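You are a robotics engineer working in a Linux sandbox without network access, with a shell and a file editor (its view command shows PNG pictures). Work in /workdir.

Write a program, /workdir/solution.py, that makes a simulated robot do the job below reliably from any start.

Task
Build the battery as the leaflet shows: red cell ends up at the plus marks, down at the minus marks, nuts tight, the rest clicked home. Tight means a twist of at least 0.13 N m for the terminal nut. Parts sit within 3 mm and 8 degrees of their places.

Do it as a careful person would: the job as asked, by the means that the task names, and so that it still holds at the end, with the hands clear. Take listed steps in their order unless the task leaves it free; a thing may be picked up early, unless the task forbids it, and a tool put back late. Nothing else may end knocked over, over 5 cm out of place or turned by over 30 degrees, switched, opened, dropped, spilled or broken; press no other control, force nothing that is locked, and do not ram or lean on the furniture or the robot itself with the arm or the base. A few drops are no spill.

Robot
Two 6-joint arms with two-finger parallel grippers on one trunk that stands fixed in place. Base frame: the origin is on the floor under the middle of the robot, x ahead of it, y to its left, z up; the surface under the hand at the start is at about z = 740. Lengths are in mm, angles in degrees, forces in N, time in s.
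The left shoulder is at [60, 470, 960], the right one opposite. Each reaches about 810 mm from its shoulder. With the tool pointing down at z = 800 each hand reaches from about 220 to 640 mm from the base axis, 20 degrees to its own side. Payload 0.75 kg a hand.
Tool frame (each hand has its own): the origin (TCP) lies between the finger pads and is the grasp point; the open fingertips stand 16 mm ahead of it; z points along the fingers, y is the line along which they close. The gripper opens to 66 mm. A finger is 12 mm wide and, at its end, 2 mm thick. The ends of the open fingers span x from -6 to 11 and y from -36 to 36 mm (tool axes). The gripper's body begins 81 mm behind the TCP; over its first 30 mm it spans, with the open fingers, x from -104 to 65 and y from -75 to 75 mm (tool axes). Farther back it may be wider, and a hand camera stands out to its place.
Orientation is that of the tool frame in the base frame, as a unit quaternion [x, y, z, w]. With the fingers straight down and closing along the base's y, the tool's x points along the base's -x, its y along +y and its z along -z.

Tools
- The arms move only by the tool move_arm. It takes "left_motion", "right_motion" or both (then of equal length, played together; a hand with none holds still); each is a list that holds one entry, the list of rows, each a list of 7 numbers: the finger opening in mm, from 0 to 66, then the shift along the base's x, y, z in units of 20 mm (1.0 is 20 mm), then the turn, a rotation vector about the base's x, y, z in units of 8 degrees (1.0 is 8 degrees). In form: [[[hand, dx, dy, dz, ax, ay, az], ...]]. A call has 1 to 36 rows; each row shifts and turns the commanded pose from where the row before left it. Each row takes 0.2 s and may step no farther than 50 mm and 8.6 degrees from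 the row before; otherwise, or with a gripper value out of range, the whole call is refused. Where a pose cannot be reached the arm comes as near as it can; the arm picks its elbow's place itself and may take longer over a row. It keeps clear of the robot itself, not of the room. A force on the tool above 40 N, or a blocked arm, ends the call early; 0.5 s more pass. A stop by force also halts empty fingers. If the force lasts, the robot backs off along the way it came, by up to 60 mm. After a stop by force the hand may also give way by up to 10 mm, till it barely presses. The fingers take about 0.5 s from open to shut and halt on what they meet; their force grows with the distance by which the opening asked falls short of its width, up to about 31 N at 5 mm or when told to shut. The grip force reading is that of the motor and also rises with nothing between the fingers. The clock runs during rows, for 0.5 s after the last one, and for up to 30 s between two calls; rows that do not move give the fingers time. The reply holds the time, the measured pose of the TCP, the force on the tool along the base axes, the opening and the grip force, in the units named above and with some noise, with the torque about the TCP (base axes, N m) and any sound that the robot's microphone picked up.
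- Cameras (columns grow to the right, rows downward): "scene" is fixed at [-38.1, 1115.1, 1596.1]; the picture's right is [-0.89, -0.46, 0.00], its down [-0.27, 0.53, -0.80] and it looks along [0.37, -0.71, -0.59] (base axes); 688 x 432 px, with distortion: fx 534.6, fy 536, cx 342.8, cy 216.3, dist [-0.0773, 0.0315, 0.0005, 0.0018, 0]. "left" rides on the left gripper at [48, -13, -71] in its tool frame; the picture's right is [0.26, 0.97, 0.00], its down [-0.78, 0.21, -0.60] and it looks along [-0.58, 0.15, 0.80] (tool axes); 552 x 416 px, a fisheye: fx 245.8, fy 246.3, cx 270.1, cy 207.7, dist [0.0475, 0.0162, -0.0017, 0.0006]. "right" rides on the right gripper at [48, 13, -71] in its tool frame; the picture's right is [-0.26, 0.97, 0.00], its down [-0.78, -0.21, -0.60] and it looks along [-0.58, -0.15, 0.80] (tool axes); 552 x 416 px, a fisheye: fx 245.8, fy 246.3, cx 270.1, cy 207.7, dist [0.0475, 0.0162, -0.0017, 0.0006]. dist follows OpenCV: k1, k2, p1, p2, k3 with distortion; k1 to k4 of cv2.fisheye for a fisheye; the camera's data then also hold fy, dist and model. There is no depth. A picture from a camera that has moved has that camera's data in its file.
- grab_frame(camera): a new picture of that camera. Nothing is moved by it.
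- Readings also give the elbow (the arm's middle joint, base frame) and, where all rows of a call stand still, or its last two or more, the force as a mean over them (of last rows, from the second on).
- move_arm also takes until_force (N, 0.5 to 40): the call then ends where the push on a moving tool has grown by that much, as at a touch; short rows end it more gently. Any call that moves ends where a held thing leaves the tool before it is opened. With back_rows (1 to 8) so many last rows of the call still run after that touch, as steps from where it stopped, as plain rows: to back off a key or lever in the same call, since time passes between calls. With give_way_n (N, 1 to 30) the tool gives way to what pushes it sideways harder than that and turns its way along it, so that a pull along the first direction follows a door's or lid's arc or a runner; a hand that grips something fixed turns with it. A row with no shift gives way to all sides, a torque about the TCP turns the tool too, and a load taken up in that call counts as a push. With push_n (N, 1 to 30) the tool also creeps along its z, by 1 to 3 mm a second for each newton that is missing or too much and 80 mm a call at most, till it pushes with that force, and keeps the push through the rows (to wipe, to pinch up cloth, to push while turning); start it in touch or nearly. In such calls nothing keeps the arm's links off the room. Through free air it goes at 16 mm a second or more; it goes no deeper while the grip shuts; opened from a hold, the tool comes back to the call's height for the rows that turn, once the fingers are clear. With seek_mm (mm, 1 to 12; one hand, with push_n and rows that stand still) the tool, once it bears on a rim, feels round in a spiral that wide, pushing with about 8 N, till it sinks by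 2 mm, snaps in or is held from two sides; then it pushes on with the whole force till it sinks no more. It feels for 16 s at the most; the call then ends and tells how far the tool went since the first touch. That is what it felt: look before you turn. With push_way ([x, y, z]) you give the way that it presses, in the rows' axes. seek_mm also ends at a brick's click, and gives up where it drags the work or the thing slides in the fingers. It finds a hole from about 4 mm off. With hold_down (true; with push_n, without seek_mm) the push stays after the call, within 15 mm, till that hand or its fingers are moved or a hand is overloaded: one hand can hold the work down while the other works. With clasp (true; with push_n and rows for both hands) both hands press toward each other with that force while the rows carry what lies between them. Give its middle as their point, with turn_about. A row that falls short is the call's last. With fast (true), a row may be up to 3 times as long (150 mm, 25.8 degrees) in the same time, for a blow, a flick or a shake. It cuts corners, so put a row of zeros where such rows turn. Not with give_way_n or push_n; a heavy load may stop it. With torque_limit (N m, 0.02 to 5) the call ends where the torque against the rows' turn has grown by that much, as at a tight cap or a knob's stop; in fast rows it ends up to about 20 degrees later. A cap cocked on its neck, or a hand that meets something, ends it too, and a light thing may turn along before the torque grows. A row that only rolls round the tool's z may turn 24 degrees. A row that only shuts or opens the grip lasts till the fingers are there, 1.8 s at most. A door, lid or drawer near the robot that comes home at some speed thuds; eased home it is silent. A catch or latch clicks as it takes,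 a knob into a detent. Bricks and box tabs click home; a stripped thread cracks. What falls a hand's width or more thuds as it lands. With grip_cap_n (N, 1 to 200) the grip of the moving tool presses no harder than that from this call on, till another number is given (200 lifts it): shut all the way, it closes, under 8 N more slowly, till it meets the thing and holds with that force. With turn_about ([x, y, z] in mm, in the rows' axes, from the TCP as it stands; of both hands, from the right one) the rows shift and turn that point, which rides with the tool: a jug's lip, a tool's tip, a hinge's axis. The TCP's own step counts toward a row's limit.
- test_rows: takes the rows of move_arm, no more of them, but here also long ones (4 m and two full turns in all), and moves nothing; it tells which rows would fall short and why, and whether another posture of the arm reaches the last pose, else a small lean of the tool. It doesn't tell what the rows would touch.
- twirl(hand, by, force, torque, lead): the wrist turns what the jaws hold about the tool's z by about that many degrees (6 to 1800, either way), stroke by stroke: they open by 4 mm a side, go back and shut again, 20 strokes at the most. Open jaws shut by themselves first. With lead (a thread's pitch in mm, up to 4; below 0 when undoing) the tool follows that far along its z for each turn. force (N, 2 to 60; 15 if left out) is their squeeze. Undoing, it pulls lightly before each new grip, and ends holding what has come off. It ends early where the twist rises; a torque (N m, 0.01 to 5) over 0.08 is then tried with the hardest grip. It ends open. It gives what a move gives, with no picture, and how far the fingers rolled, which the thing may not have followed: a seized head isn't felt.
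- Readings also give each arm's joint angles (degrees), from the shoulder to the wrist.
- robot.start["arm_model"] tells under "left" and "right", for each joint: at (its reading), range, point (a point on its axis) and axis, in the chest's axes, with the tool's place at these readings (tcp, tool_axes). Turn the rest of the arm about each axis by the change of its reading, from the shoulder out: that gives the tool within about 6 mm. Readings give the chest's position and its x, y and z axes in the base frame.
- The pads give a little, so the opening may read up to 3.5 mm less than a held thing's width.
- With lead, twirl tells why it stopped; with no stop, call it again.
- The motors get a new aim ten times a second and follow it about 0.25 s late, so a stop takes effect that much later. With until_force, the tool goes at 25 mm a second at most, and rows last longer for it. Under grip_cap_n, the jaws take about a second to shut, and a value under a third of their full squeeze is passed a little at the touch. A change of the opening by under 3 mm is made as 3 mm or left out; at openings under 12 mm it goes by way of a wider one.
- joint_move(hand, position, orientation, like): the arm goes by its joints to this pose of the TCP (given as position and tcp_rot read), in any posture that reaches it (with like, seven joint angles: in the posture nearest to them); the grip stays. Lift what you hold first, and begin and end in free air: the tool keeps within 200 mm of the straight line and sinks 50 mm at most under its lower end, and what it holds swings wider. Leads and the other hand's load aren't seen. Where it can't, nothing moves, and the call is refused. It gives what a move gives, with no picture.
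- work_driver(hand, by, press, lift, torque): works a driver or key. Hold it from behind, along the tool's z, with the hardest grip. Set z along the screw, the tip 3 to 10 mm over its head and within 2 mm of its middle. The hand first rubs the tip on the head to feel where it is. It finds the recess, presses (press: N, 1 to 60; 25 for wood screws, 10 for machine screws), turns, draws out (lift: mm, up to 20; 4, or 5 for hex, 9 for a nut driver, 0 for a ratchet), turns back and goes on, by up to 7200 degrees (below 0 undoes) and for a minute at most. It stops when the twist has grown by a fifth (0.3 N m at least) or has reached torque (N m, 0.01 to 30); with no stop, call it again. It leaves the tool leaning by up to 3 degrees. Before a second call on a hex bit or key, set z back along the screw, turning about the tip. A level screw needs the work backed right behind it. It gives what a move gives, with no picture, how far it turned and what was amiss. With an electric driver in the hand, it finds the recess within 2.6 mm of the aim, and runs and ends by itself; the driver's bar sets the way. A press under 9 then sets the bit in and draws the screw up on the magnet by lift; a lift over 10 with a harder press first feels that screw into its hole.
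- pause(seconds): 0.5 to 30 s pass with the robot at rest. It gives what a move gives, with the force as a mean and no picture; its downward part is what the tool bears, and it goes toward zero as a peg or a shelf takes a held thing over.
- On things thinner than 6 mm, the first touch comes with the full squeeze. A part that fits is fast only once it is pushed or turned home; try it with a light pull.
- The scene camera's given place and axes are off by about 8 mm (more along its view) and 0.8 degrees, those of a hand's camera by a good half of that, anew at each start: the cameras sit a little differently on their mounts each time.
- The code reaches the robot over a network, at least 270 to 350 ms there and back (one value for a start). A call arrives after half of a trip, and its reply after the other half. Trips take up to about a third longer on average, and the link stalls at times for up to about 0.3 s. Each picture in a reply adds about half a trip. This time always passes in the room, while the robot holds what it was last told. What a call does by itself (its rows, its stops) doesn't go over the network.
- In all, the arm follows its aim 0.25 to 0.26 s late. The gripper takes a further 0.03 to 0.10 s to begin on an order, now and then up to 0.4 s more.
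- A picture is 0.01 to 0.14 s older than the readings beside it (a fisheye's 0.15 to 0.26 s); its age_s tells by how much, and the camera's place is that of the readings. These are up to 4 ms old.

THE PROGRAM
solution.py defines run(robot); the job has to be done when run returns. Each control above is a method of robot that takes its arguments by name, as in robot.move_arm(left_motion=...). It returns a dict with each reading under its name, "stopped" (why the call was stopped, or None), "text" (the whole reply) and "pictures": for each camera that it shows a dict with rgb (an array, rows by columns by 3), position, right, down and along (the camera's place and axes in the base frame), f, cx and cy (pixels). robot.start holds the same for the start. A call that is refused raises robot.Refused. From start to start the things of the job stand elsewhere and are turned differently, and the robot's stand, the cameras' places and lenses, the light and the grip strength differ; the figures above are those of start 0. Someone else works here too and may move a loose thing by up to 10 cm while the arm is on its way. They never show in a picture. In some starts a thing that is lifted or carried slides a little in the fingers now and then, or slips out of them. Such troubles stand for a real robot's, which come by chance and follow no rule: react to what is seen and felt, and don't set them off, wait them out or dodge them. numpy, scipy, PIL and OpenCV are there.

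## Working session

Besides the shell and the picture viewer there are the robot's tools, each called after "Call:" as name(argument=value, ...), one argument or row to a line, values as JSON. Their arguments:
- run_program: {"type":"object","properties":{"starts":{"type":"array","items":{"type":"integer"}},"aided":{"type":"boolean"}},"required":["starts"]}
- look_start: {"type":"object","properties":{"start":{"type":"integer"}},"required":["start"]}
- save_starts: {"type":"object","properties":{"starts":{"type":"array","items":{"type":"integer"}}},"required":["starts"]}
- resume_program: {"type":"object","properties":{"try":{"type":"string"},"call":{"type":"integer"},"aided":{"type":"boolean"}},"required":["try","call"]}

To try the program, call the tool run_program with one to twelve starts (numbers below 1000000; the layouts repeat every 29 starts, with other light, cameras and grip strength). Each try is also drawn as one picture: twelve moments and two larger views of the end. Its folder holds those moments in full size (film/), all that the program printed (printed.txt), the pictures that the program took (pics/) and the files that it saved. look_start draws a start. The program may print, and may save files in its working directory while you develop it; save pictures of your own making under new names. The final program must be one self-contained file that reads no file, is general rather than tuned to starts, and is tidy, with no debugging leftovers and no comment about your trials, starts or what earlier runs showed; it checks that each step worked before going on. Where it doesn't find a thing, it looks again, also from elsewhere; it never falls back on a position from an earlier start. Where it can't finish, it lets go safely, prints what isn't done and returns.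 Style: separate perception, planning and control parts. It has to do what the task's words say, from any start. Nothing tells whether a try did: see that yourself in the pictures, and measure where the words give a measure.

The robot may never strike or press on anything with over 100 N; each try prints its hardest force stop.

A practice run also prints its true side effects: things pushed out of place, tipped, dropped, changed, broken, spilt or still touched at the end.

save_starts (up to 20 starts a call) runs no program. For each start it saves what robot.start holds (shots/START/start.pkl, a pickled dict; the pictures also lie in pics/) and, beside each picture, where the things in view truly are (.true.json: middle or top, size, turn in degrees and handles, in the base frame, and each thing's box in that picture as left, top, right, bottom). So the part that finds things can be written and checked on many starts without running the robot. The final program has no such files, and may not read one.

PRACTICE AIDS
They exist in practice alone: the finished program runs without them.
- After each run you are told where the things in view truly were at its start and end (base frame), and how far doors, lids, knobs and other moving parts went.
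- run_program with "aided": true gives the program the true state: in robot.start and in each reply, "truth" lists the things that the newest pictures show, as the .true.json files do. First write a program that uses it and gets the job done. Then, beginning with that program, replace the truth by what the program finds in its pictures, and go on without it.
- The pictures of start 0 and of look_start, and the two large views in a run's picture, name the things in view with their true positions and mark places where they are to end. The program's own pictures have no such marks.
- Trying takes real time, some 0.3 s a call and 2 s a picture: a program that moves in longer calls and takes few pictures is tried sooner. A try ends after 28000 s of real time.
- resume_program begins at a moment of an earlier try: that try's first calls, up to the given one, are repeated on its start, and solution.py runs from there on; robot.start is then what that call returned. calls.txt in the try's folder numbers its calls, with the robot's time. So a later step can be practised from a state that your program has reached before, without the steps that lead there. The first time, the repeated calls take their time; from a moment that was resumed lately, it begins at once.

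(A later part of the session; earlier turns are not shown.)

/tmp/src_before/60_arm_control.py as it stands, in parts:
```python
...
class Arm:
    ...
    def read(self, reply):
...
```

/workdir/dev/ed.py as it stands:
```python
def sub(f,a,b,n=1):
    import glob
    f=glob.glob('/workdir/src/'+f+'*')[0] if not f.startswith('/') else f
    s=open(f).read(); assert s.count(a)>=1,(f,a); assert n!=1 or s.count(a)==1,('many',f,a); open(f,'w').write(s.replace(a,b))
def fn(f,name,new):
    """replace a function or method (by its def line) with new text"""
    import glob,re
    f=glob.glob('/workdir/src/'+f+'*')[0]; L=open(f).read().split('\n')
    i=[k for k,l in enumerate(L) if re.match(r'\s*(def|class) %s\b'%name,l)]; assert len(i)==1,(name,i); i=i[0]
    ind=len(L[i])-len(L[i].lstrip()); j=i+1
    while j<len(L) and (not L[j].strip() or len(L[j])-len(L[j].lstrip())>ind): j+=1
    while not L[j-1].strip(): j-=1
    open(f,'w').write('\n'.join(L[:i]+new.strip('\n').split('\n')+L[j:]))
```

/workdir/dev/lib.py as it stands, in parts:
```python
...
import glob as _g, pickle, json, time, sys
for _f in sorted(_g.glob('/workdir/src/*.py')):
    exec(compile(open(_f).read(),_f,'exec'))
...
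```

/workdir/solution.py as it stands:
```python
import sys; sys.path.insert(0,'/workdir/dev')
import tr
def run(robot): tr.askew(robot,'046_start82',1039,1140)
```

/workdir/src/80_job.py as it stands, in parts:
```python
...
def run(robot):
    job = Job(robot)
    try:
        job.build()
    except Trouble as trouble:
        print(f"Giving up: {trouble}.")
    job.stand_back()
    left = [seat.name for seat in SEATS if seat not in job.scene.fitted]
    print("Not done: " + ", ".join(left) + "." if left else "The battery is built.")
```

```bash
cd /workdir/dev; cat > /tmp/e5.py <<'EOF'
from ed import *
sub('80_job','''    except Trouble as trouble:
        print(f"Giving up: {trouble}.")''','''    except Exception as trouble:  # whatever it is, the hands still have to let go safely
        print(f"Giving up: {trouble}.")''')
EOF
PYTHONPATH=. python /tmp/e5.py; cat > build.py <<'EOF'
"""src/*.py -> /workdir/final.py without the development lines"""
import glob,re,ast,sys
text=''.join(open(f).read().rstrip('\n')+'\n\n\n' for f in sorted(glob.glob('/workdir/src/*.py')))
L=[l for l in text.split('\n') if not re.match(r'\s*(trace|trace_fit|trace_trouble|checkpoint)\(',l)]
text=re.sub(r'\n{4,}','\n\n\n','\n'.join(L)).rstrip('\n')+'\n'
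ast.parse(text); open('/workdir/final.py','w').write(text)
print(len(text.split('\n')),'lines; long:',sum(len(l)>120 for l in text.split('\n')),'; leftovers:',re.findall(r'trace|checkpoint|truth',text))
EOF
python build.py; cd ..; python -m pyflakes final.py 2>&1 | head; python -c "import final"; printf "import sys; sys.path.insert(0,'/workdir/dev')\nimport tr\ndef run(robot): tr.whole(robot)\n" > solution.py
```

```text
2866 lines; long: 13 ; leftovers: []
python3.13: No module named pyflakes
```

Call:
run_program(
  starts=[99,100,101,102,103,105,107,110,97,108,109,91],
  aided=true,
)

```text
start 99: the program ran to its end; ended at 3043 s after 1398 calls; force stops 0; side effects: none; picture: runs/048_start99/film.png
truly, at the start (base frame, mm): battery housing middle [350.0, 134.0, 786.0], turned 27.0 degrees; battery cell middle [444.0, 450.0, 779.0], turned -90.0 degrees; battery cell middle [444.0, 400.0, 779.0], turned -90.0 degrees; battery cell middle [456.0, 234.0, 775.0], turned -148.0 degrees; battery cell middle [380.0, 308.0, 775.0], turned 47.0 degrees; battery cell middle [558.0, 470.0, 775.0], turned 180.0 degrees; battery cell middle [496.0, 400.0, 779.0], turned -90.0 degrees; battery cell middle [609.0, 236.0, 775.0], turned 94.0 degrees; battery cell middle [522.0, 98.0, 775.0], turned 109.0 degrees; cell spacer middle [655.0, 461.0, 755.0], turned 42.0 degrees; copper contact disc middle [321.0, -66.0, 746.0], turned -78.0 degrees; copper contact disc middle [368.0, -204.0, 746.0], turned -157.0 degrees; terminal nut middle [472.0, 27.0, 747.0], turned 122.0 degrees; terminal nut middle [485.0, 9.0, 747.0], turned 35.0 degrees; battery cover middle [739.0, -232.0, 755.0], turned -16.0 degrees; balance board middle [523.0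, -190.0, 762.0], turned -100.0 degrees
truly, at the end (base frame, mm): battery housing middle [298.0, 35.0, 786.0], turned 58.0 degrees; battery cell middle [312.0, 31.0, 779.0], turned -51.0 degrees; battery cell middle [261.0, 0.0, 779.0], turned -167.0 degrees; battery cell middle [290.0, 46.0, 779.0], turned -37.0 degrees; battery cell middle [248.0, -22.0, 779.0], turned 93.0 degrees; battery cell middle [276.0, 25.0, 779.0], turned 133.0 degrees; cell spacer middle [280.0, 5.0, 810.0], turned -122.0 degrees; battery cover middle [280.0, 5.0, 827.0], turned 58.0 degrees; balance board middle [329.0, 84.0, 787.0], turned 58.0 degrees; blade fuse middle [318.0, 66.0, 789.0], turned 58.0 degrees; socket cap middle [543.0, 54.0, 748.0], turned -156.0 degrees; cell holder middle [469.0, 375.0, 749.0], turned -89.0 degrees; spacer rest middle [619.0, 377.0, 746.0], turned -80.0 degrees; fittings holder middle [509.0, -119.0, 750.0], turned -100.0 degrees

start 100: the program ran to its end; ended at 1827 s after 857 calls; force stops 0; side effects: none; picture: runs/048_start100/film.png
truly, at the start (base frame, mm): battery housing middle [487.0, 151.0, 786.0], turned -15.0 degrees; battery cell middle [260.0, 407.0, 775.0], turned -127.0 degrees; battery cell middle [336.0, 426.0, 775.0], turned -75.0 degrees; battery cell middle [354.0, 383.0, 775.0], turned 25.0 degrees; battery cell middle [341.0, 207.0, 775.0], turned 156.0 degrees; battery cell middle [455.0, 518.0, 775.0], turned -70.0 degrees; battery cell middle [496.0, 400.0, 779.0], turned -90.0 degrees; battery cell middle [496.0, 350.0, 779.0], turned -90.0 degrees; battery cell middle [485.0, 244.0, 775.0], turned 91.0 degrees; cell spacer middle [603.0, 419.0, 758.0], turned 129.0 degrees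; copper contact disc middle [686.0, -263.0, 746.0], turned 156.0 degrees; copper contact disc middle [597.0, 52.0, 746.0], turned 113.0 degrees; terminal nut middle [361.0, -29.0, 747.0], turned -62.0 degrees; terminal nut middle [393.0, -74.0, 747.0], turned 52.0 degrees; battery cover middle [427.0, -308.0, 755.0], turned 174.0 degrees; balance board middle [535.0, -176.0, 762.0], turned -80.0 degrees
truly, at the end (base frame, mm): battery housing middle [279.0, -30.0, 786.0], turned -81.0 degrees; battery cell middle [267.0, -37.0, 779.0], turned 144.0 degrees; battery cell middle [292.0, -32.0, 779.0], turned -57.0 degrees; battery cell middle [288.0, -8.0, 779.0], turned 161.0 degrees; battery cell middle [262.0, -12.0, 779.0], turned -141.0 degrees; battery cell middle [254.0, 42.0, 779.0], turned 55.0 degrees; cell spacer middle [273.0, 5.0, 810.0], turned 99.0 degrees; copper contact disc middle [269.0, 31.0, 819.0], turned 174.0 degrees; copper contact disc middle [631.0, -7.0, 746.0], turned 107.0 degrees; terminal nut middle [361.0, -29.0, 747.0], turned -62.0 degrees; terminal nut middle [393.0, -74.0, 747.0], turned 52.0 degrees; battery cover middle [427.0, -308.0, 755.0], turned 174.0 degrees; balance board middle [535.0, -176.0, 762.0], turned -80.0 degrees; blade fuse middle [388.0, -212.0, 744.0], turned -140.0 degrees; socket cap middle [651.0, -91.0, 748.0], turned 144.0 degrees; cell holder middle [469.0, 375.0, 749.0], turned -90.0 degrees

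start 101: the program ran to its end; ended at 2281 s after 1062 calls; force stops 0; side effects: none; picture: runs/048_start101/film.png
truly, at the start (base frame, mm): battery housing middle [349.0, 144.0, 786.0], turned 99.0 degrees; battery cell middle [418.0, 548.0, 775.0], turned -27.0 degrees; battery cell middle [447.0, 394.0, 779.0], turned -89.0 degrees; battery cell middle [288.0, 313.0, 775.0], turned 118.0 degrees; battery cell middle [342.0, 305.0, 775.0], turned -171.0 degrees; battery cell middle [544.0, 568.0, 775.0], turned 150.0 degrees; battery cell middle [499.0, 394.0, 779.0], turned -89.0 degrees; battery cell middle [500.0, 344.0, 779.0], turned -89.0 degrees; battery cell middle [501.0, 294.0, 779.0], turned -89.0 degrees; cell spacer middle [602.0, 88.0, 746.0], turned 33.0 degrees; copper contact disc middle [477.0, 146.0, 746.0], turned 39.0 degrees; copper contact disc middle [594.0, -243.0, 746.0], turned -65.0 degrees; terminal nut middle [474.0, -44.0, 747.0], turned 175.0 degrees; terminal nut middle [367.0, -96.0, 747.0], turned -126.0 degrees; battery cover middle [689.0, -164.0, 755.0], turned 104.0 degrees; balance board middle [497.0, -218.0, 762.0], turned -90.0 degrees
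truly, at the end (base frame, mm): battery housing middle [291.0, -30.0, 786.0], turned -80.0 degrees; battery cell middle [304.0, -32.0, 779.0], turned -6.0 degrees; cell spacer middle [285.0, 5.0, 810.0], turned 100.0 degrees; battery cover middle [286.0, 5.0, 827.0], turned 99.0 degrees; balance board middle [300.0, -87.0, 787.0], turned -81.0 degrees; blade fuse middle [297.0, -66.0, 789.0], turned -81.0 degrees; socket cap middle [304.0, -108.0, 792.0], turned -80.0 degrees; cell holder middle [473.0, 370.0, 749.0], turned -89.0 degrees; spacer rest middle [590.0, 355.0, 746.0], turned -90.0 degrees; fittings holder middle [469.0, -150.0, 750.0], turned -91.0 degrees

start 102: the program ran to its end; ended at 2029 s after 937 calls; force stops 0; side effects: none; picture: runs/048_start102/film.png
truly, at the start (base frame, mm): battery housing middle [358.0, 31.0, 786.0], turned 178.0 degrees; battery cell middle [357.0, 368.0, 775.0], turned -41.0 degrees; battery cell middle [452.0, 305.0, 779.0], turned -90.0 degrees; battery cell middle [339.0, 206.0, 775.0], turned 10.0 degrees; battery cell middle [356.0, 161.0, 775.0], turned 47.0 degrees; battery cell middle [484.0, 424.0, 775.0], turned -54.0 degrees; battery cell middle [504.0, 304.0, 779.0], turned -90.0 degrees; battery cell middle [504.0, 254.0, 779.0], turned -90.0 degrees; battery cell middle [517.0, 154.0, 775.0], turned -96.0 degrees; cell spacer middle [650.0, 341.0, 746.0], turned 124.0 degrees; copper contact disc middle [625.0, -388.0, 746.0], turned -88.0 degrees; copper contact disc middle [375.0, -282.0, 746.0], turned -149.0 degrees; terminal nut middle [342.0, -160.0, 747.0], turned -105.0 degrees; terminal nut middle [363.0, -216.0, 747.0], turned 80.0 degrees; battery cover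 middle [535.0, 46.0, 755.0], turned -110.0 degrees; balance board middle [525.0, -310.0, 762.0], turned -96.0 degrees
truly, at the end (base frame, mm): battery housing middle [320.0, -23.0, 786.0], turned -44.0 degrees; battery cell middle [332.0, -18.0, 779.0], turned 42.0 degrees; battery cell middle [275.0, 2.0, 779.0], turned 151.0 degrees; battery cell middle [275.0, 38.0, 779.0], turned -29.0 degrees; battery cell middle [293.0, 20.0, 779.0], turned -126.0 degrees; battery cell middle [314.0, 0.0, 779.0], turned -179.0 degrees; battery cell middle [314.0, -36.0, 779.0], turned 25.0 degrees; cell spacer middle [295.0, 1.0, 810.0], turned 136.0 degrees; copper contact disc middle [314.0, -17.0, 819.0], turned -104.0 degrees; copper contact disc middle [275.0, 20.0, 819.0], turned -132.0 degrees; terminal nut middle [314.0, -18.0, 832.0], turned -102.0 degrees; terminal nut middle [276.0, 20.0, 832.0], turned 97.0 degrees; battery cover middle [295.0, 1.0, 827.0], turned -44.0 degrees; balance board middle [361.0, -63.0, 788.0], turned -44.0 degrees; blade fuse middle [347.0, -49.0, 789.0], turned -45.0 degrees; socket cap middle [377.0, -78.0, 792.0], turned -44.0 degrees

start 103: the program ran to its end; ended at 2307 s after 1091 calls; force stops 0; side effects: none; picture: runs/048_start103/film.png
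truly, at the start (base frame, mm): battery housing middle [567.0, 33.0, 786.0], turned -47.0 degrees; battery cell middle [408.0, 406.0, 775.0], turned -172.0 degrees; battery cell middle [290.0, 313.0, 775.0], turned 70.0 degrees; battery cell middle [341.0, 195.0, 775.0], turned 140.0 degrees; battery cell middle [371.0, 138.0, 775.0], turned 165.0 degrees; battery cell middle [460.0, 414.0, 775.0], turned 132.0 degrees; battery cell middle [496.0, 300.0, 779.0], turned -90.0 degrees; battery cell middle [496.0, 250.0, 779.0], turned -90.0 degrees; battery cell middle [426.0, 140.0, 775.0], turned -83.0 degrees; cell spacer middle [604.0, 339.0, 755.0], turned 22.0 degrees; copper contact disc middle [380.0, 17.0, 746.0], turned 42.0 degrees; copper contact disc middle [636.0, -379.0, 746.0], turned -6.0 degrees; terminal nut middle [387.0, -66.0, 747.0], turned -167.0 degrees; terminal nut middle [354.0, -194.0, 747.0], turned 127.0 degrees; battery cover middle [636.0, -220.0, 755.0], turned -87.0 degrees; balance board middle [544.0, -230.0, 762.0], turned -86.0 degrees
truly, at the end (base frame, mm): battery housing middle [279.0, -29.0, 786.0], turned -82.0 degrees; battery cell middle [292.0, -32.0, 779.0], turned 142.0 degrees; battery cell middle [256.0, 43.0, 779.0], turned 31.0 degrees; battery cell middle [289.0, -7.0, 779.0], turned 56.0 degrees; battery cell middle [267.0, -35.0, 779.0], turned -66.0 degrees; battery cell middle [284.0, 21.0, 779.0], turned -128.0 degrees; battery cell middle [281.0, 46.0, 779.0], turned -159.0 degrees; cell spacer middle [274.0, 6.0, 810.0], turned -81.0 degrees; battery cover middle [274.0, 6.0, 827.0], turned -81.0 degrees; balance board middle [288.0, -86.0, 787.0], turned -82.0 degrees; blade fuse middle [284.0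, -66.0, 790.0], turned -83.0 degrees; socket cap middle [291.0, -107.0, 792.0], turned -81.0 degrees; cell holder middle [468.0, 276.0, 749.0], turned -89.0 degrees; fittings holder middle [511.0, -165.0, 750.0], turned -87.0 degrees; spacer rest middle [590.0, 257.0, 746.0], turned -89.0 degrees

start 105: the program ran to its end; ended at 2561 s after 1229 calls; force stops 0; side effects: none; picture: runs/048_start105/film.png
truly, at the start (base frame, mm): battery housing middle [525.0, 92.0, 786.0], turned -157.0 degrees; battery cell middle [310.0, 407.0, 775.0], turned 78.0 degrees; battery cell middle [482.0, 406.0, 779.0], turned -97.0 degrees; battery cell middle [528.0, 237.0, 775.0], turned 91.0 degrees; battery cell middle [378.0, 117.0, 775.0], turned -104.0 degrees; battery cell middle [540.0, 449.0, 779.0], turned -97.0 degrees; battery cell middle [534.0, 400.0, 779.0], turned -97.0 degrees; battery cell middle [528.0, 350.0, 779.0], turned -97.0 degrees; battery cell middle [522.0, 301.0, 779.0], turned -97.0 degrees; cell spacer middle [668.0, 250.0, 753.0], turned 95.0 degrees; copper contact disc middle [515.0, -132.0, 759.0], turned -45.0 degrees; copper contact disc middle [604.0, -333.0, 746.0], turned -23.0 degrees; terminal nut middle [453.0, -86.0, 747.0], turned -160.0 degrees; terminal nut middle [397.0, -143.0, 747.0], turned 13.0 degrees; battery cover middle [687.0, -190.0, 755.0], turned -178.0 degrees; balance board middle [549.0, -194.0, 762.0], turned -89.0 degrees
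truly, at the end (base frame, mm): battery housing middle [308.0, -11.0, 786.0], turned -44.0 degrees; battery cell middle [320.0, -5.0, 779.0], turned -78.0 degrees; battery cell middle [263.0, 50.0, 779.0], turned 17.0 degrees; battery cell middle [302.0, 13.0, 779.0], turned -164.0 degrees; battery cell middle [282.0, 32.0, 779.0], turned 94.0 degrees; battery cell middle [302.0, -23.0, 779.0], turned -179.0 degrees; battery cell middle [284.0, -6.0, 779.0], turned -80.0 degrees; cell spacer middle [283.0, 13.0, 810.0], turned 136.0 degrees; copper contact disc middle [263.0, 32.0, 819.0], turned 103.0 degrees; battery cover middle [283.0, 13.0, 827.0], turned -44.0 degrees; balance board middle [350.0, -51.0, 787.0], turned -44.0 degrees; blade fuse middle [335.0, -36.0, 789.0], turned -45.0 degrees; socket cap middle [365.0, -66.0, 792.0], turned 136.0 degrees; cell holder middle [504.0, 378.0, 749.0], turned -97.0 degrees; spacer rest middle [628.0, 340.0, 746.0], turned -110.0 degrees; fittings holder middle [519.0, -127.0, 750.0], turned -89.0 degrees

start 107: the program ran to its end; ended at 2189 s after 1002 calls; force stops 0; side effects: none; picture: runs/048_start107/film.png
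truly, at the start (base frame, mm): battery housing middle [364.0, 79.0, 786.0], turned 136.0 degrees; battery cell middle [444.0, 350.0, 779.0], turned -90.0 degrees; battery cell middle [444.0, 300.0, 779.0], turned -90.0 degrees; battery cell middle [386.0, 262.0, 775.0], turned 13.0 degrees; battery cell middle [444.0, 200.0, 779.0], turned -90.0 degrees; battery cell middle [621.0, 416.0, 775.0], turned -38.0 degrees; battery cell middle [496.0, 300.0, 779.0], turned -90.0 degrees; battery cell middle [496.0, 250.0, 779.0], turned -90.0 degrees; battery cell middle [595.0, 44.0, 775.0], turned -45.0 degrees; cell spacer middle [610.0, 258.0, 757.0], turned 167.0 degrees; copper contact disc middle [340.0, -384.0, 746.0], turned -6.0 degrees; copper contact disc middle [327.0, -215.0, 746.0], turned -68.0 degrees; terminal nut middle [458.0, -127.0, 750.0], turned 154.0 degrees; terminal nut middle [478.0, -220.0, 761.0], turned 40.0 degrees; battery cover middle [609.0, -35.0, 755.0], turned 17.0 degrees; balance board middle [504.0, -298.0, 762.0], turned -110.0 degrees
truly, at the end (base frame, mm): battery housing middle [268.0, -27.0, 786.0], turned -81.0 degrees; battery cell middle [277.0, -5.0, 779.0], turned -53.0 degrees; battery cell middle [273.0, 24.0, 779.0], turned 8.0 degrees; battery cell middle [256.0, -34.0, 779.0], turned 8.0 degrees; battery cell middle [248.0, 19.0, 779.0], turned 114.0 degrees; battery cell middle [281.0, -30.0, 779.0], turned 0.0 degrees; battery cell middle [252.0, -8.0, 779.0], turned -129.0 degrees; battery cell middle [268.0, 49.0, 779.0], turned 159.0 degrees; battery cell middle [244.0, 44.0, 779.0], turned -96.0 degrees; cell spacer middle [262.0, 7.0, 810.0], turned 99.0 degrees; copper contact disc middle [267.0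, -19.0, 819.0], turned -1.0 degrees; copper contact disc middle [258.0, 34.0, 819.0], turned -24.0 degrees; terminal nut middle [258.0, 34.0, 832.0], turned 3.0 degrees; battery cover middle [262.0, 7.0, 827.0], turned 99.0 degrees; balance board middle [277.0, -84.0, 787.0], turned -81.0 degrees; blade fuse middle [274.0, -64.0, 789.0], turned -82.0 degrees

start 110: the program ran to its end; ended at 2089 s after 997 calls; force stops 0; side effects: none; picture: runs/048_start110/film.png
truly, at the start (base frame, mm): battery housing middle [555.0, -2.0, 786.0], turned -173.0 degrees; battery cell middle [460.0, 430.0, 775.0], turned 93.0 degrees; battery cell middle [287.0, 232.0, 775.0], turned -91.0 degrees; battery cell middle [297.0, 191.0, 775.0], turned 69.0 degrees; battery cell middle [439.0, 82.0, 775.0], turned 63.0 degrees; battery cell middle [496.0, 350.0, 779.0], turned -90.0 degrees; battery cell middle [496.0, 300.0, 779.0], turned -90.0 degrees; battery cell middle [496.0, 250.0, 779.0], turned -90.0 degrees; battery cell middle [369.0, 72.0, 775.0], turned -97.0 degrees; cell spacer middle [591.0, 223.0, 758.0], turned 104.0 degrees; copper contact disc middle [406.0, -377.0, 746.0], turned 165.0 degrees; copper contact disc middle [341.0, -66.0, 746.0], turned -153.0 degrees; terminal nut middle [371.0, -245.0, 747.0], turned 23.0 degrees; terminal nut middle [452.0, -256.0, 761.0], turned -178.0 degrees; battery cover middle [679.0, -253.0, 755.0], turned 138.0 degrees; balance board middle [507.0, -282.0, 762.0], turned -92.0 degrees
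truly, at the end (base frame, mm): battery housing middle [293.0, -27.0, 786.0], turned -68.0 degrees; battery cell middle [306.0, -27.0, 779.0], turned 62.0 degrees; battery cell middle [273.0, -12.0, 779.0], turned -101.0 degrees; battery cell middle [298.0, -3.0, 779.0], turned -2.0 degrees; battery cell middle [277.0, 47.0, 779.0], turned -22.0 degrees; battery cell middle [282.0, -36.0, 779.0], turned 156.0 degrees; battery cell middle [286.0, 23.0, 779.0], turned -113.0 degrees; battery cell middle [263.0, 14.0, 779.0], turned 110.0 degrees; battery cell middle [254.0, 37.0, 779.0], turned -114.0 degrees; cell spacer middle [280.0, 5.0, 810.0], turned 112.0 degrees; terminal nut middle [270.0, 30.0, 832.0], turned 58.0 degrees; battery cover middle [280.0, 5.0, 827.0], turned -68.0 degrees; balance board middle [315.0, -81.0, 788.0], turned -68.0 degrees; blade fuse middle [307.0, -62.0, 789.0], turned -68.0 degrees; socket cap middle [322.0, -101.0, 792.0], turned -68.0 degrees; cell holder middle [469.0, 275.0, 749.0], turned -89.0 degrees

start 97: the program ran to its end; ended at 2266 s after 1031 calls; force stops 0; side effects: none; picture: runs/048_start97/film.png
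truly, at the start (base frame, mm): battery housing middle [485.0, 160.0, 786.0], turned -100.0 degrees; battery cell middle [268.0, 332.0, 775.0], turned 47.0 degrees; battery cell middle [331.0, 284.0, 775.0], turned -9.0 degrees; battery cell middle [444.0, 350.0, 779.0], turned -90.0 degrees; battery cell middle [359.0, 197.0, 775.0], turned -2.0 degrees; battery cell middle [573.0, 455.0, 775.0], turned -167.0 degrees; battery cell middle [496.0, 400.0, 779.0], turned -90.0 degrees; battery cell middle [532.0, 314.0, 775.0], turned 165.0 degrees; battery cell middle [622.0, 178.0, 775.0], turned 101.0 degrees; cell spacer middle [619.0, 24.0, 746.0], turned 83.0 degrees; copper contact disc middle [343.0, -79.0, 746.0], turned -33.0 degrees; copper contact disc middle [337.0, -206.0, 746.0], turned 5.0 degrees; terminal nut middle [419.0, -135.0, 747.0], turned -62.0 degrees; terminal nut middle [369.0, -146.0, 747.0], turned 130.0 degrees; battery cover middle [322.0, 82.0, 755.0], turned 55.0 degrees; balance board middle [517.0, -214.0, 762.0], turned -87.0 degrees
truly, at the end (base frame, mm): battery housing middle [309.0, -8.0, 786.0], turned -51.0 degrees; battery cell middle [285.0, 1.0, 779.0], turned 54.0 degrees; battery cell middle [271.0, 59.0, 779.0], turned -91.0 degrees; battery cell middle [301.0, -19.0, 779.0], turned 174.0 degrees; battery cell middle [252.0, 42.0, 779.0], turned 7.0 degrees; battery cell middle [268.0, 23.0, 779.0], turned -65.0 degrees; battery cell middle [321.0, -3.0, 779.0], turned 74.0 degrees; cell spacer middle [287.0, 20.0, 810.0], turned 129.0 degrees; battery cover middle [288.0, 21.0, 827.0], turned 129.0 degrees; balance board middle [345.0, -53.0, 787.0], turned -51.0 degrees; blade fuse middle [333.0, -36.0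, 789.0], turned -51.0 degrees; socket cap middle [359.0, -69.0, 792.0], turned 129.0 degrees; cell holder middle [468.0, 375.0, 749.0], turned -90.0 degrees; spacer rest middle [590.0, 355.0, 746.0], turned -90.0 degrees; fittings holder middle [486.0, -148.0, 750.0], turned -87.0 degrees

start 108: the program ran to its end; ended at 2151 s after 997 calls; force stops 0; side effects: none; picture: runs/048_start108/film.png
truly, at the start (base frame, mm): battery housing middle [570.0, -20.0, 786.0], turned 133.0 degrees; battery cell middle [427.0, 376.0, 775.0], turned 45.0 degrees; battery cell middle [444.0, 250.0, 779.0], turned -90.0 degrees; battery cell middle [350.0, 245.0, 775.0], turned 115.0 degrees; battery cell middle [380.0, 109.0, 775.0], turned 107.0 degrees; battery cell middle [691.0, 327.0, 775.0], turned -30.0 degrees; battery cell middle [496.0, 250.0, 779.0], turned -90.0 degrees; battery cell middle [496.0, 200.0, 779.0], turned -90.0 degrees; battery cell middle [582.0, 117.0, 775.0], turned 123.0 degrees; cell spacer middle [341.0, 1.0, 746.0], turned -123.0 degrees; copper contact disc middle [468.0, -459.0, 746.0], turned 172.0 degrees; copper contact disc middle [582.0, -197.0, 746.0], turned -71.0 degrees; terminal nut middle [407.0, -119.0, 747.0], turned 157.0 degrees; terminal nut middle [470.0, -147.0, 747.0], turned -30.0 degrees; battery cover middle [733.0, -428.0, 755.0], turned 51.0 degrees; balance board middle [500.0, -357.0, 762.0], turned -90.0 degrees
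truly, at the end (base frame, mm): battery housing middle [294.0, -29.0, 786.0], turned -81.0 degrees; battery cell middle [307.0, -32.0, 779.0], turned -8.0 degrees; battery cell middle [282.0, -35.0, 779.0], turned -38.0 degrees; cell spacer middle [288.0, 6.0, 810.0], turned -82.0 degrees; battery cover middle [288.0, 6.0, 827.0], turned 98.0 degrees; balance board middle [303.0, -86.0, 787.0], turned 99.0 degrees; blade fuse middle [300.0, -65.0, 789.0], turned -83.0 degrees; socket cap middle [306.0, -107.0, 792.0], turned -80.0 degrees; fittings holder middle [471.0, -290.0, 750.0], turned -91.0 degrees; cell holder middle [470.0, 225.0, 749.0], turned -90.0 degrees; spacer rest middle [590.0, 205.0, 746.0], turned -90.0 degrees

start 109: the program ran to its end; ended at 2034 s after 915 calls; force stops 0; side effects: none; picture: runs/048_start109/film.png
truly, at the start (base frame, mm): battery housing middle [412.0, 47.0, 786.0], turned 111.0 degrees; battery cell middle [444.0, 350.0, 779.0], turned -90.0 degrees; battery cell middle [444.0, 300.0, 779.0], turned -90.0 degrees; battery cell middle [345.0, 247.0, 775.0], turned 151.0 degrees; battery cell middle [312.0, 178.0, 775.0], turned -94.0 degrees; battery cell middle [581.0, 366.0, 775.0], turned 144.0 degrees; battery cell middle [496.0, 300.0, 779.0], turned -90.0 degrees; battery cell middle [496.0, 250.0, 779.0], turned -90.0 degrees; battery cell middle [496.0, 200.0, 779.0], turned -90.0 degrees; cell spacer middle [689.0, 288.0, 759.0], turned 157.0 degrees; copper contact disc middle [477.0, -198.0, 753.0], turned 114.0 degrees; copper contact disc middle [487.0, -102.0, 746.0], turned 8.0 degrees; terminal nut middle [400.0, -258.0, 761.0], turned -163.0 degrees; terminal nut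 middle [345.0, -290.0, 761.0], turned 3.0 degrees; battery cover middle [587.0, -22.0, 755.0], turned -90.0 degrees; balance board middle [415.0, -332.0, 762.0], turned -98.0 degrees
truly, at the end (base frame, mm): battery housing middle [323.0, -19.0, 786.0], turned -41.0 degrees; battery cell middle [278.0, 5.0, 779.0], turned -177.0 degrees; battery cell middle [295.0, 23.0, 779.0], turned 49.0 degrees; battery cell middle [259.0, 21.0, 779.0], turned 169.0 degrees; battery cell middle [276.0, 40.0, 779.0], turned -149.0 degrees; battery cell middle [336.0, -12.0, 779.0], turned -140.0 degrees; battery cell middle [316.0, 5.0, 779.0], turned 168.0 degrees; battery cell middle [299.0, -15.0, 779.0], turned -87.0 degrees; battery cell middle [318.0, -31.0, 779.0], turned 139.0 degrees; cell spacer middle [297.0, 5.0, 810.0], turned 138.0 degrees; copper contact disc middle [317.0, -13.0, 819.0], turned -165.0 degrees; copper contact disc middle [277.0, 23.0, 819.0], turned 154.0 degrees; battery cover middle [297.0, 5.0, 827.0], turned -42.0 degrees; balance board middle [367.0, -57.0, 787.0], turned -42.0 degrees; blade fuse middle [351.0, -43.0, 789.0], turned -42.0 degrees; socket cap middle [383.0, -71.0, 792.0], turned -42.0 degrees

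start 91: the program ran to its end; ended at 2185 s after 1071 calls; force stops 0; side effects: none; picture: runs/048_start91/film.png
truly, at the start (base frame, mm): battery housing middle [587.0, 79.0, 786.0], turned -70.0 degrees; battery cell middle [579.0, 469.0, 775.0], turned -1.0 degrees; battery cell middle [296.0, 277.0, 775.0], turned -120.0 degrees; battery cell middle [344.0, 346.0, 775.0], turned -65.0 degrees; battery cell middle [282.0, 215.0, 775.0], turned -83.0 degrees; battery cell middle [578.0, 400.0, 775.0], turned -169.0 degrees; battery cell middle [496.0, 350.0, 779.0], turned -90.0 degrees; battery cell middle [496.0, 300.0, 779.0], turned -90.0 degrees; battery cell middle [498.0, 64.0, 775.0], turned 117.0 degrees; cell spacer middle [370.0, 160.0, 746.0], turned -179.0 degrees; copper contact disc middle [610.0, -333.0, 746.0], turned -80.0 degrees; copper contact disc middle [306.0, -309.0, 746.0], turned -91.0 degrees; terminal nut middle [414.0, -39.0, 747.0], turned 157.0 degrees; terminal nut middle [467.0, -73.0, 761.0], turned 111.0 degrees; battery cover middle [328.0, 26.0, 755.0], turned -124.0 degrees; balance board middle [534.0, -220.0, 762.0], turned -93.0 degrees
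truly, at the end (base frame, mm): battery housing middle [304.0, -18.0, 786.0], turned -61.0 degrees; battery cell middle [279.0, 54.0, 779.0], turned 180.0 degrees; battery cell middle [295.0, -28.0, 779.0], turned 156.0 degrees; battery cell middle [257.0, 42.0, 779.0], turned 113.0 degrees; cell spacer middle [287.0, 13.0, 810.0], turned 119.0 degrees; battery cover middle [288.0, 13.0, 827.0], turned -61.0 degrees; balance board middle [332.0, -69.0, 788.0], turned -61.0 degrees; blade fuse middle [322.0, -50.0, 789.0], turned -61.0 degrees; socket cap middle [341.0, -87.0, 792.0], turned -61.0 degrees; cell holder middle [467.0, 326.0, 749.0], turned -90.0 degrees; spacer rest middle [590.0, 305.0, 746.0], turned -90.0 degrees; fittings holder middle [511.0, -151.0, 750.0], turned -94.0 degrees
```

```bash
cd /workdir; for d in runs/048_*; do echo "== $d"; grep -h "^!!\|RESULT\|^calls" $d/log.txt | sed 's/complete:[0-9]* //; s/fit:[0-9]* bring:[0-9]* fetch:[0-9]* //; s/<genexpr>:[0-9]* //; s/ rise:.*//' | cut -c1-130; done
```

```text
== runs/048_start100
!! #509 Trouble the disc is no longer where it was | pick:170 take:217 come_over:204
!! #590 Trouble no disc was found | fit:243 bring:208 fetch:201
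!! #635 Trouble no disc was found | fit:243 bring:208 fetch:201
!! #679 Trouble no disc was found | fit:243 bring:208 fetch:201
!! #723 Trouble no disc was found | fit:243 bring:208 fetch:201
!! #768 Trouble no disc was found | fit:243 bring:208 fetch:201
!! #812 Trouble no disc was found | fit:243 bring:208 fetch:201
!! #856 Trouble no disc was found | fit:243 bring:208 fetch:201
!! giving up a step failed again and again
RESULT 10 clicks 0 cpu 96
calls 857 t 1826.7 real 1699
== runs/048_start101
!! #507 Trouble the fingers missed the spacer | pick:170 take:220 close_on:182
RESULT 17 clicks 4 cpu 146
calls 1062 t 2280.8 real 2517
== runs/048_start102
RESULT 17 clicks 4 cpu 66
calls 937 t 2028.8 real 2141
== runs/048_start103
!! #442 Trouble the cell slipped out of the left hand | pick:170 take:223
!! #862 Trouble the cover slipped out of the right hand | pick:170 take:223
!! #953 Trouble the fuse is no longer where it was | pick:170 take:217 come_over:204
RESULT 17 clicks 4 cpu 78
calls 1091 t 2307.2 real 2396
== runs/048_start105
!! #206 Trouble the cell slipped out of the left hand | pick:170 take:223
!! #557 Trouble the fingers missed the spacer | pick:170 take:220 close_on:182
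!! #598 Trouble the fingers missed the spacer | pick:170 take:220 close_on:182
!! #690 Trouble the disc is no longer where it was | pick:170 take:217 come_over:204
!! #739 Trouble the disc slipped out of the right hand | fit:244 approach:51 travel:57 move:37 check_load:33
RESULT 17 clicks 4 cpu 136
calls 1229 t 2560.5 real 2552
== runs/048_start107
RESULT 17 clicks 4 cpu 71
calls 1002 t 2188.8 real 2319
== runs/048_start108
RESULT 17 clicks 4 cpu 77
calls 997 t 2151.0 real 2322
== runs/048_start109
RESULT 17 clicks 4 cpu 65
calls 915 t 2033.7 real 2103
== runs/048_start110
RESULT 17 clicks 4 cpu 73
calls 997 t 2089.1 real 2172
== runs/048_start91
!! #636 Trouble the disc slipped out of the right hand | pick:170 take:223
RESULT 17 clicks 4 cpu 73
calls 1071 t 2185.1 real 2281
== runs/048_start97
RESULT 17 clicks 4 cpu 105
calls 1031 t 2265.9 real 2368
== runs/048_start99
!! #71 Trouble the housing slipped out of the left hand | place_housing:127 move_housing:142 take:223
!! #782 Trouble the nut slipped out of the right hand | pick:170 take:223
!! #1143 Trouble the board is no longer where it was | pick:170 take:217 come_over:204
!! #1201 Trouble the board is no longer where it was | pick:170 take:217 come_over:204
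!! #1261 Trouble the board is no longer where it was | pick:170 take:217 come_over:204
!! #1320 Trouble the board has swung in the fingers | fit:245 insert:135 aim:80 measure:74
!! #1334 Trouble the board has swung in the fingers | fit:245 insert:135 aim:80 measure:74
!! #1373 Trouble the board did not go home | complete:239
!! #1397 Trouble the board did not go home | complete:239
!! giving up a step failed again and again
RESULT 15 clicks 2 cpu 142
calls 1398 t 3042.5 real 2790
```

```bash
cd /workdir; ls runs | tail -15; wc -l src/*.py; grep -n "" runs/048_start100/log.txt | tail -80
```

```text
045_start60
046_start82
047_start82
048_start100
048_start101
048_start102
048_start103
048_start105
048_start107
048_start108
048_start109
048_start110
048_start91
048_start97
048_start99
    15 src/00_head.py
   156 src/10_geometry.py
    93 src/15_arm.py
   395 src/20_vision.py
    72 src/25_hand.py
   193 src/30_parts.py
    55 src/40_calibration.py
   101 src/45_survey.py
   197 src/48_scene.py
   358 src/50_planning.py
   127 src/55_layout.py
   205 src/60_arm_control.py
   358 src/70_skills.py
   163 src/75_fitting.py
   100 src/77_screwing.py
   311 src/80_job.py
  2899 total
376:!! #590 Trouble no disc was found | complete:229 fit:243 bring:208 fetch:201
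377:  #620 housing right 0.86 329 [-0.9 -0.2 1.2 -0.0 -0.2 0.4] H [280.4 -29.4 -80.1] off [0.3 -0.3 0.1 0.5 -1.2 -1.4]
378:  #622 housing right 0.88 354 [1.5 -0.7 0.3 0.0 -0.8 -0.6] H [280.2 -29.7 -80.3] off [0.3 -0.3 0.0 0.5 -1.2 -1.5]
379:  #624 look disc s187 sup 0.38 22 [397.8 -214.2 742.2] err [128.8 -245.2 -76.8] tilt 17/0 
380:  #626 look disc s188 sup 1.00 58 [632.3 -2.7 747.9] err [1.3 4.3 1.9] tilt 1/0 
381:  #629 again disc s189 sup 1.00 58 [633.8 -1.5 746.8] err [2.8 5.5 0.8] tilt 0/0 
382:  #629 pick inf None None 
383:  #629 push inf None
384:  #631 askew disc s190 sup 0.47 15 [281.6 3.4 828.5] err [12.6 -27.6 9.5] tilt 111/0 [-29.4 4.4 16.5 16.6 116.3 49.3]
385:  #633 askew disc s191 sup 0.42 14 [261.2 9.4 830.0] err [-7.8 -21.6 11.0] tilt 135/0 [-38.2 -11.9 19.9 81.1 112.7 29.2]
386:  #635 askew disc s192 sup 0.50 12 [276.8 -13.0 817.3] err [7.8 -44.0 -1.7] tilt 14/0 [-10.9 -0.6 -2.1 -0.8 13.8 0.4]
387:Once more: no disc was found.
388:!! #635 Trouble no disc was found | complete:229 fit:243 bring:208 fetch:201
389:  #664 housing right 0.87 336 [0.1 0.2 0.8 -0.1 -0.5 0.4] H [280.2 -29.6 -80.2] off [0.3 -0.3 0.1 0.5 -1.2 -1.5]
390:  #666 housing right 0.89 356 [0.6 -0.7 0.1 -0.1 -0.5 -0.4] H [280.1 -29.7 -80.2] off [0.3 -0.3 0.1 0.5 -1.2 -1.5]
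391:  #668 look disc s207 sup 1.00 58 [632.4 -2.0 748.1] err [1.4 5.0 2.1] tilt 1/0 
392:  #671 again disc s208 sup 1.00 58 [633.9 -1.7 746.8] err [2.9 5.3 0.8] tilt 0/0 
393:  #671 pick inf None None 
394:  #671 push inf None
395:  #673 look disc s209 sup 0.26 15 [403.0 -200.1 743.5] err [134.0 -231.1 -75.5] tilt 20/0 
396:  #675 askew disc s210 sup 0.57 16 [272.3 14.6 826.3] err [3.3 -16.4 7.3] tilt 145/0 [-40.6 0.2 16.8 78.5 124.6 19.8]
397:  #677 again disc s211 sup 0.40 8 [269.3 21.3 816.3] err [0.3 -9.7 -2.7] tilt 146/0 [-47.7 -1.5 6.8 79.1 124.5 17.9]
398:  #677 askew disc s211 sup 0.48 14 [268.4 11.2 831.4] err [-0.6 -19.8 12.4] tilt 108/0 [-38.6 -8.2 19.1 -6.7 114.5 53.7]
399:  #679 askew disc s212 sup 0.40 14 [275.1 11.7 837.0] err [6.1 -19.3 18.0] tilt 92/0 [-39.1 -0.4 23.2 19.6 95.2 58.3]
400:Once more: no disc was found.
401:!! #679 Trouble no disc was found | complete:229 fit:243 bring:208 fetch:201
402:  #708 housing right 0.89 342 [-0.3 0.6 1.0 -0.0 -0.2 0.3] H [280.2 -29.6 -80.2] off [0.3 -0.3 0.1 0.5 -1.3 -1.5]
403:  #710 housing right 0.88 355 [0.7 -0.7 -0.0 -0.0 -0.6 -0.4] H [280.1 -29.6 -80.2] off [0.3 -0.3 0.1 0.5 -1.3 -1.5]
404:  #712 look disc s227 sup 1.00 58 [632.5 -2.4 747.5] err [1.5 4.6 1.5] tilt 1/0 
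405:  #715 again disc s228 sup 1.00 58 [634.2 -1.7 746.5] err [3.2 5.3 0.5] tilt 0/0 
406:  #715 pick inf None None 
407:  #715 push inf None
408:  #717 look disc s229 sup 0.29 17 [406.3 -200.4 746.3] err [137.3 -231.4 -72.7] tilt 8/0 
409:  #719 askew disc s230 sup 0.53 19 [272.5 2.5 847.1] err [3.5 -28.5 28.1] tilt 106/0 [-26.4 3.1 34.7 99.0 -53.6 52.5]
410:  #721 again disc s231 sup 0.16 7 [272.3 6.3 845.6] err [3.3 -24.7 26.6] tilt 107/0 [-30.1 3.6 33.2 99.1 -53.9 52.0]
411:  #721 askew disc s231 sup 0.37 11 [262.1 13.7 825.5] err [-6.9 -17.3 6.5] tilt 133/0 [-40.8 -7.4 15.2 138.6 2.8 37.7]
412:  #723 askew disc s232 sup 0.50 13 [275.7 -1.3 822.4] err [6.7 -32.3 3.4] tilt 129/0 [-17.0 0.4 11.8 -79.7 -108.3 37.4]
413:Once more: no disc was found.
414:!! #723 Trouble no disc was found | complete:229 fit:243 bring:208 fetch:201
415:  #753 housing right 0.85 335 [-0.3 0.2 0.9 -0.1 -0.3 0.3] H [280.2 -29.5 -80.1] off [0.3 -0.3 0.1 0.5 -1.3 -1.5]
416:  #755 housing right 0.88 355 [0.5 -0.4 0.0 -0.1 -0.5 -0.3] H [280.2 -29.5 -80.2] off [0.3 -0.3 0.1 0.5 -1.3 -1.5]
417:  #757 look disc s247 sup 0.33 19 [397.6 -214.7 744.0] err [128.6 -245.7 -75.0] tilt 18/0 
418:  #759 look disc s248 sup 1.00 58 [632.1 -2.6 748.2] err [1.1 4.4 2.2] tilt 1/0 
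419:  #762 again disc s249 sup 1.00 58 [634.9 -0.9 747.7] err [3.9 6.1 1.7] tilt 0/0 
420:  #762 pick inf None None 
421:  #762 push inf None
422:  #764 askew disc s250 sup 0.48 15 [276.3 14.2 830.7] err [7.3 -16.8 11.7] tilt 133/0 [-40.3 3.4 20.4 48.8 126.3 24.8]
423:  #766 askew disc s251 sup 0.47 14 [257.9 8.0 829.5] err [-11.1 -23.0 10.5] tilt 128/0 [-34.0 -11.3 18.9 115.6 -68.6 42.1]
424:  #768 askew disc s252 sup 0.50 15 [276.5 -12.7 818.0] err [7.5 -43.7 -1.0] tilt 15/0 [-11.1 -0.7 -1.3 0.3 15.0 0.3]
425:Once more: no disc was found.
426:!! #768 Trouble no disc was found | complete:229 fit:243 bring:208 fetch:201
427:  #797 housing right 0.87 333 [-1.4 1.7 1.0 0.1 -0.1 0.4] H [280.4 -29.2 -80.1] off [0.3 -0.3 0.0 0.5 -1.3 -1.6]
428:  #799 housing right 0.89 359 [0.5 -0.7 0.4 0.1 -0.6 -0.3] H [280.3 -29.3 -80.1] off [0.3 -0.3 0.1 0.5 -1.3 -1.6]
429:  #801 look disc s267 sup 1.00 58 [633.3 -1.8 749.2] err [2.3 5.2 3.2] tilt 1/0 
430:  #804 again disc s268 sup 1.00 58 [634.1 -2.0 747.3] err [3.1 5.0 1.3] tilt 1/0 
431:  #804 pick inf None None 
432:  #804 push inf None
433:  #806 look disc s269 sup 0.29 17 [391.1 -216.3 746.1] err [122.1 -247.3 -72.9] tilt 2/0 
434:  #808 askew disc s270 sup 0.47 14 [271.7 15.9 824.2] err [2.7 -15.1 5.2] tilt 144/0 [-41.7 -0.2 14.7 78.5 123.3 19.2]
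435:  #810 askew disc s271 sup 0.43 12 [261.5 13.3 825.1] err [-7.5 -17.7 6.1] tilt 132/0 [-40.1 -7.9 14.8 137.1 1.3 36.0]
436:  #812 askew disc s272 sup 0.45 14 [261.9 14.5 832.2] err [-7.1 -16.5 13.2] tilt 96/0 [-41.4 -5.7 18.8 100.6 -17.7 55.9]
437:Once more: no disc was found.
438:!! #812 Trouble no disc was found | complete:229 fit:243 bring:208 fetch:201
439:  #841 housing right 0.86 335 [0.2 0.3 0.6 -0.2 -0.3 0.3] H [280.3 -29.3 -80.1] off [0.3 -0.3 0.1 0.5 -1.3 -1.6]
440:  #843 housing right 0.88 356 [0.7 -0.7 0.2 -0.0 -0.6 -0.4] H [280.2 -29.3 -80.1] off [0.3 -0.3 0.1 0.5 -1.3 -1.6]
441:  #845 look disc s287 sup 0.29 16 [405.2 -203.6 742.3] err [136.2 -234.6 -76.7] tilt 31/0 
442:  #847 look disc s288 sup 1.00 58 [632.1 -2.5 747.7] err [1.1 4.5 1.7] tilt 1/0 
443:  #850 again disc s289 sup 1.00 58 [633.7 -1.6 746.5] err [2.7 5.4 0.5] tilt 1/0 
444:  #850 pick inf None None 
445:  #850 push inf None
446:  #852 askew disc s290 sup 0.50 17 [273.0 11.3 839.7] err [4.0 -19.7 20.7] tilt 97/0 [-35.1 5.1 26.4 94.7 -40.1 55.6]
447:  #854 again disc s291 sup 0.14 6 [273.0 12.0 840.5] err [4.0 -19.0 21.5] tilt 97/0 [-35.7 5.2 27.2 94.5 -40.8 54.8]
448:  #854 askew disc s291 sup 0.52 13 [275.3 13.9 822.9] err [6.3 -17.1 3.9] tilt 116/0 [-38.0 -1.9 11.3 -46.9 114.2 52.6]
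449:  #856 again disc s292 sup 0.22 4 [276.0 18.7 814.4] err [7.0 -12.3 -4.6] tilt 115/0 [-42.7 -0.5 2.7 -46.1 112.9 53.0]
450:  #856 askew disc s292 sup 0.45 14 [279.1 -15.1 817.7] err [10.1 -46.1 -1.3] tilt 6/0 [-7.0 0.8 -1.8 -5.0 4.0 0.1]
451:Once more: no disc was found.
452:!! #856 Trouble no disc was found | complete:229 fit:243 bring:208 fetch:201
453:!! giving up a step failed again and again
454:RESULT 10 clicks 0 cpu 96
455:calls 857 t 1826.7 real 1699
```

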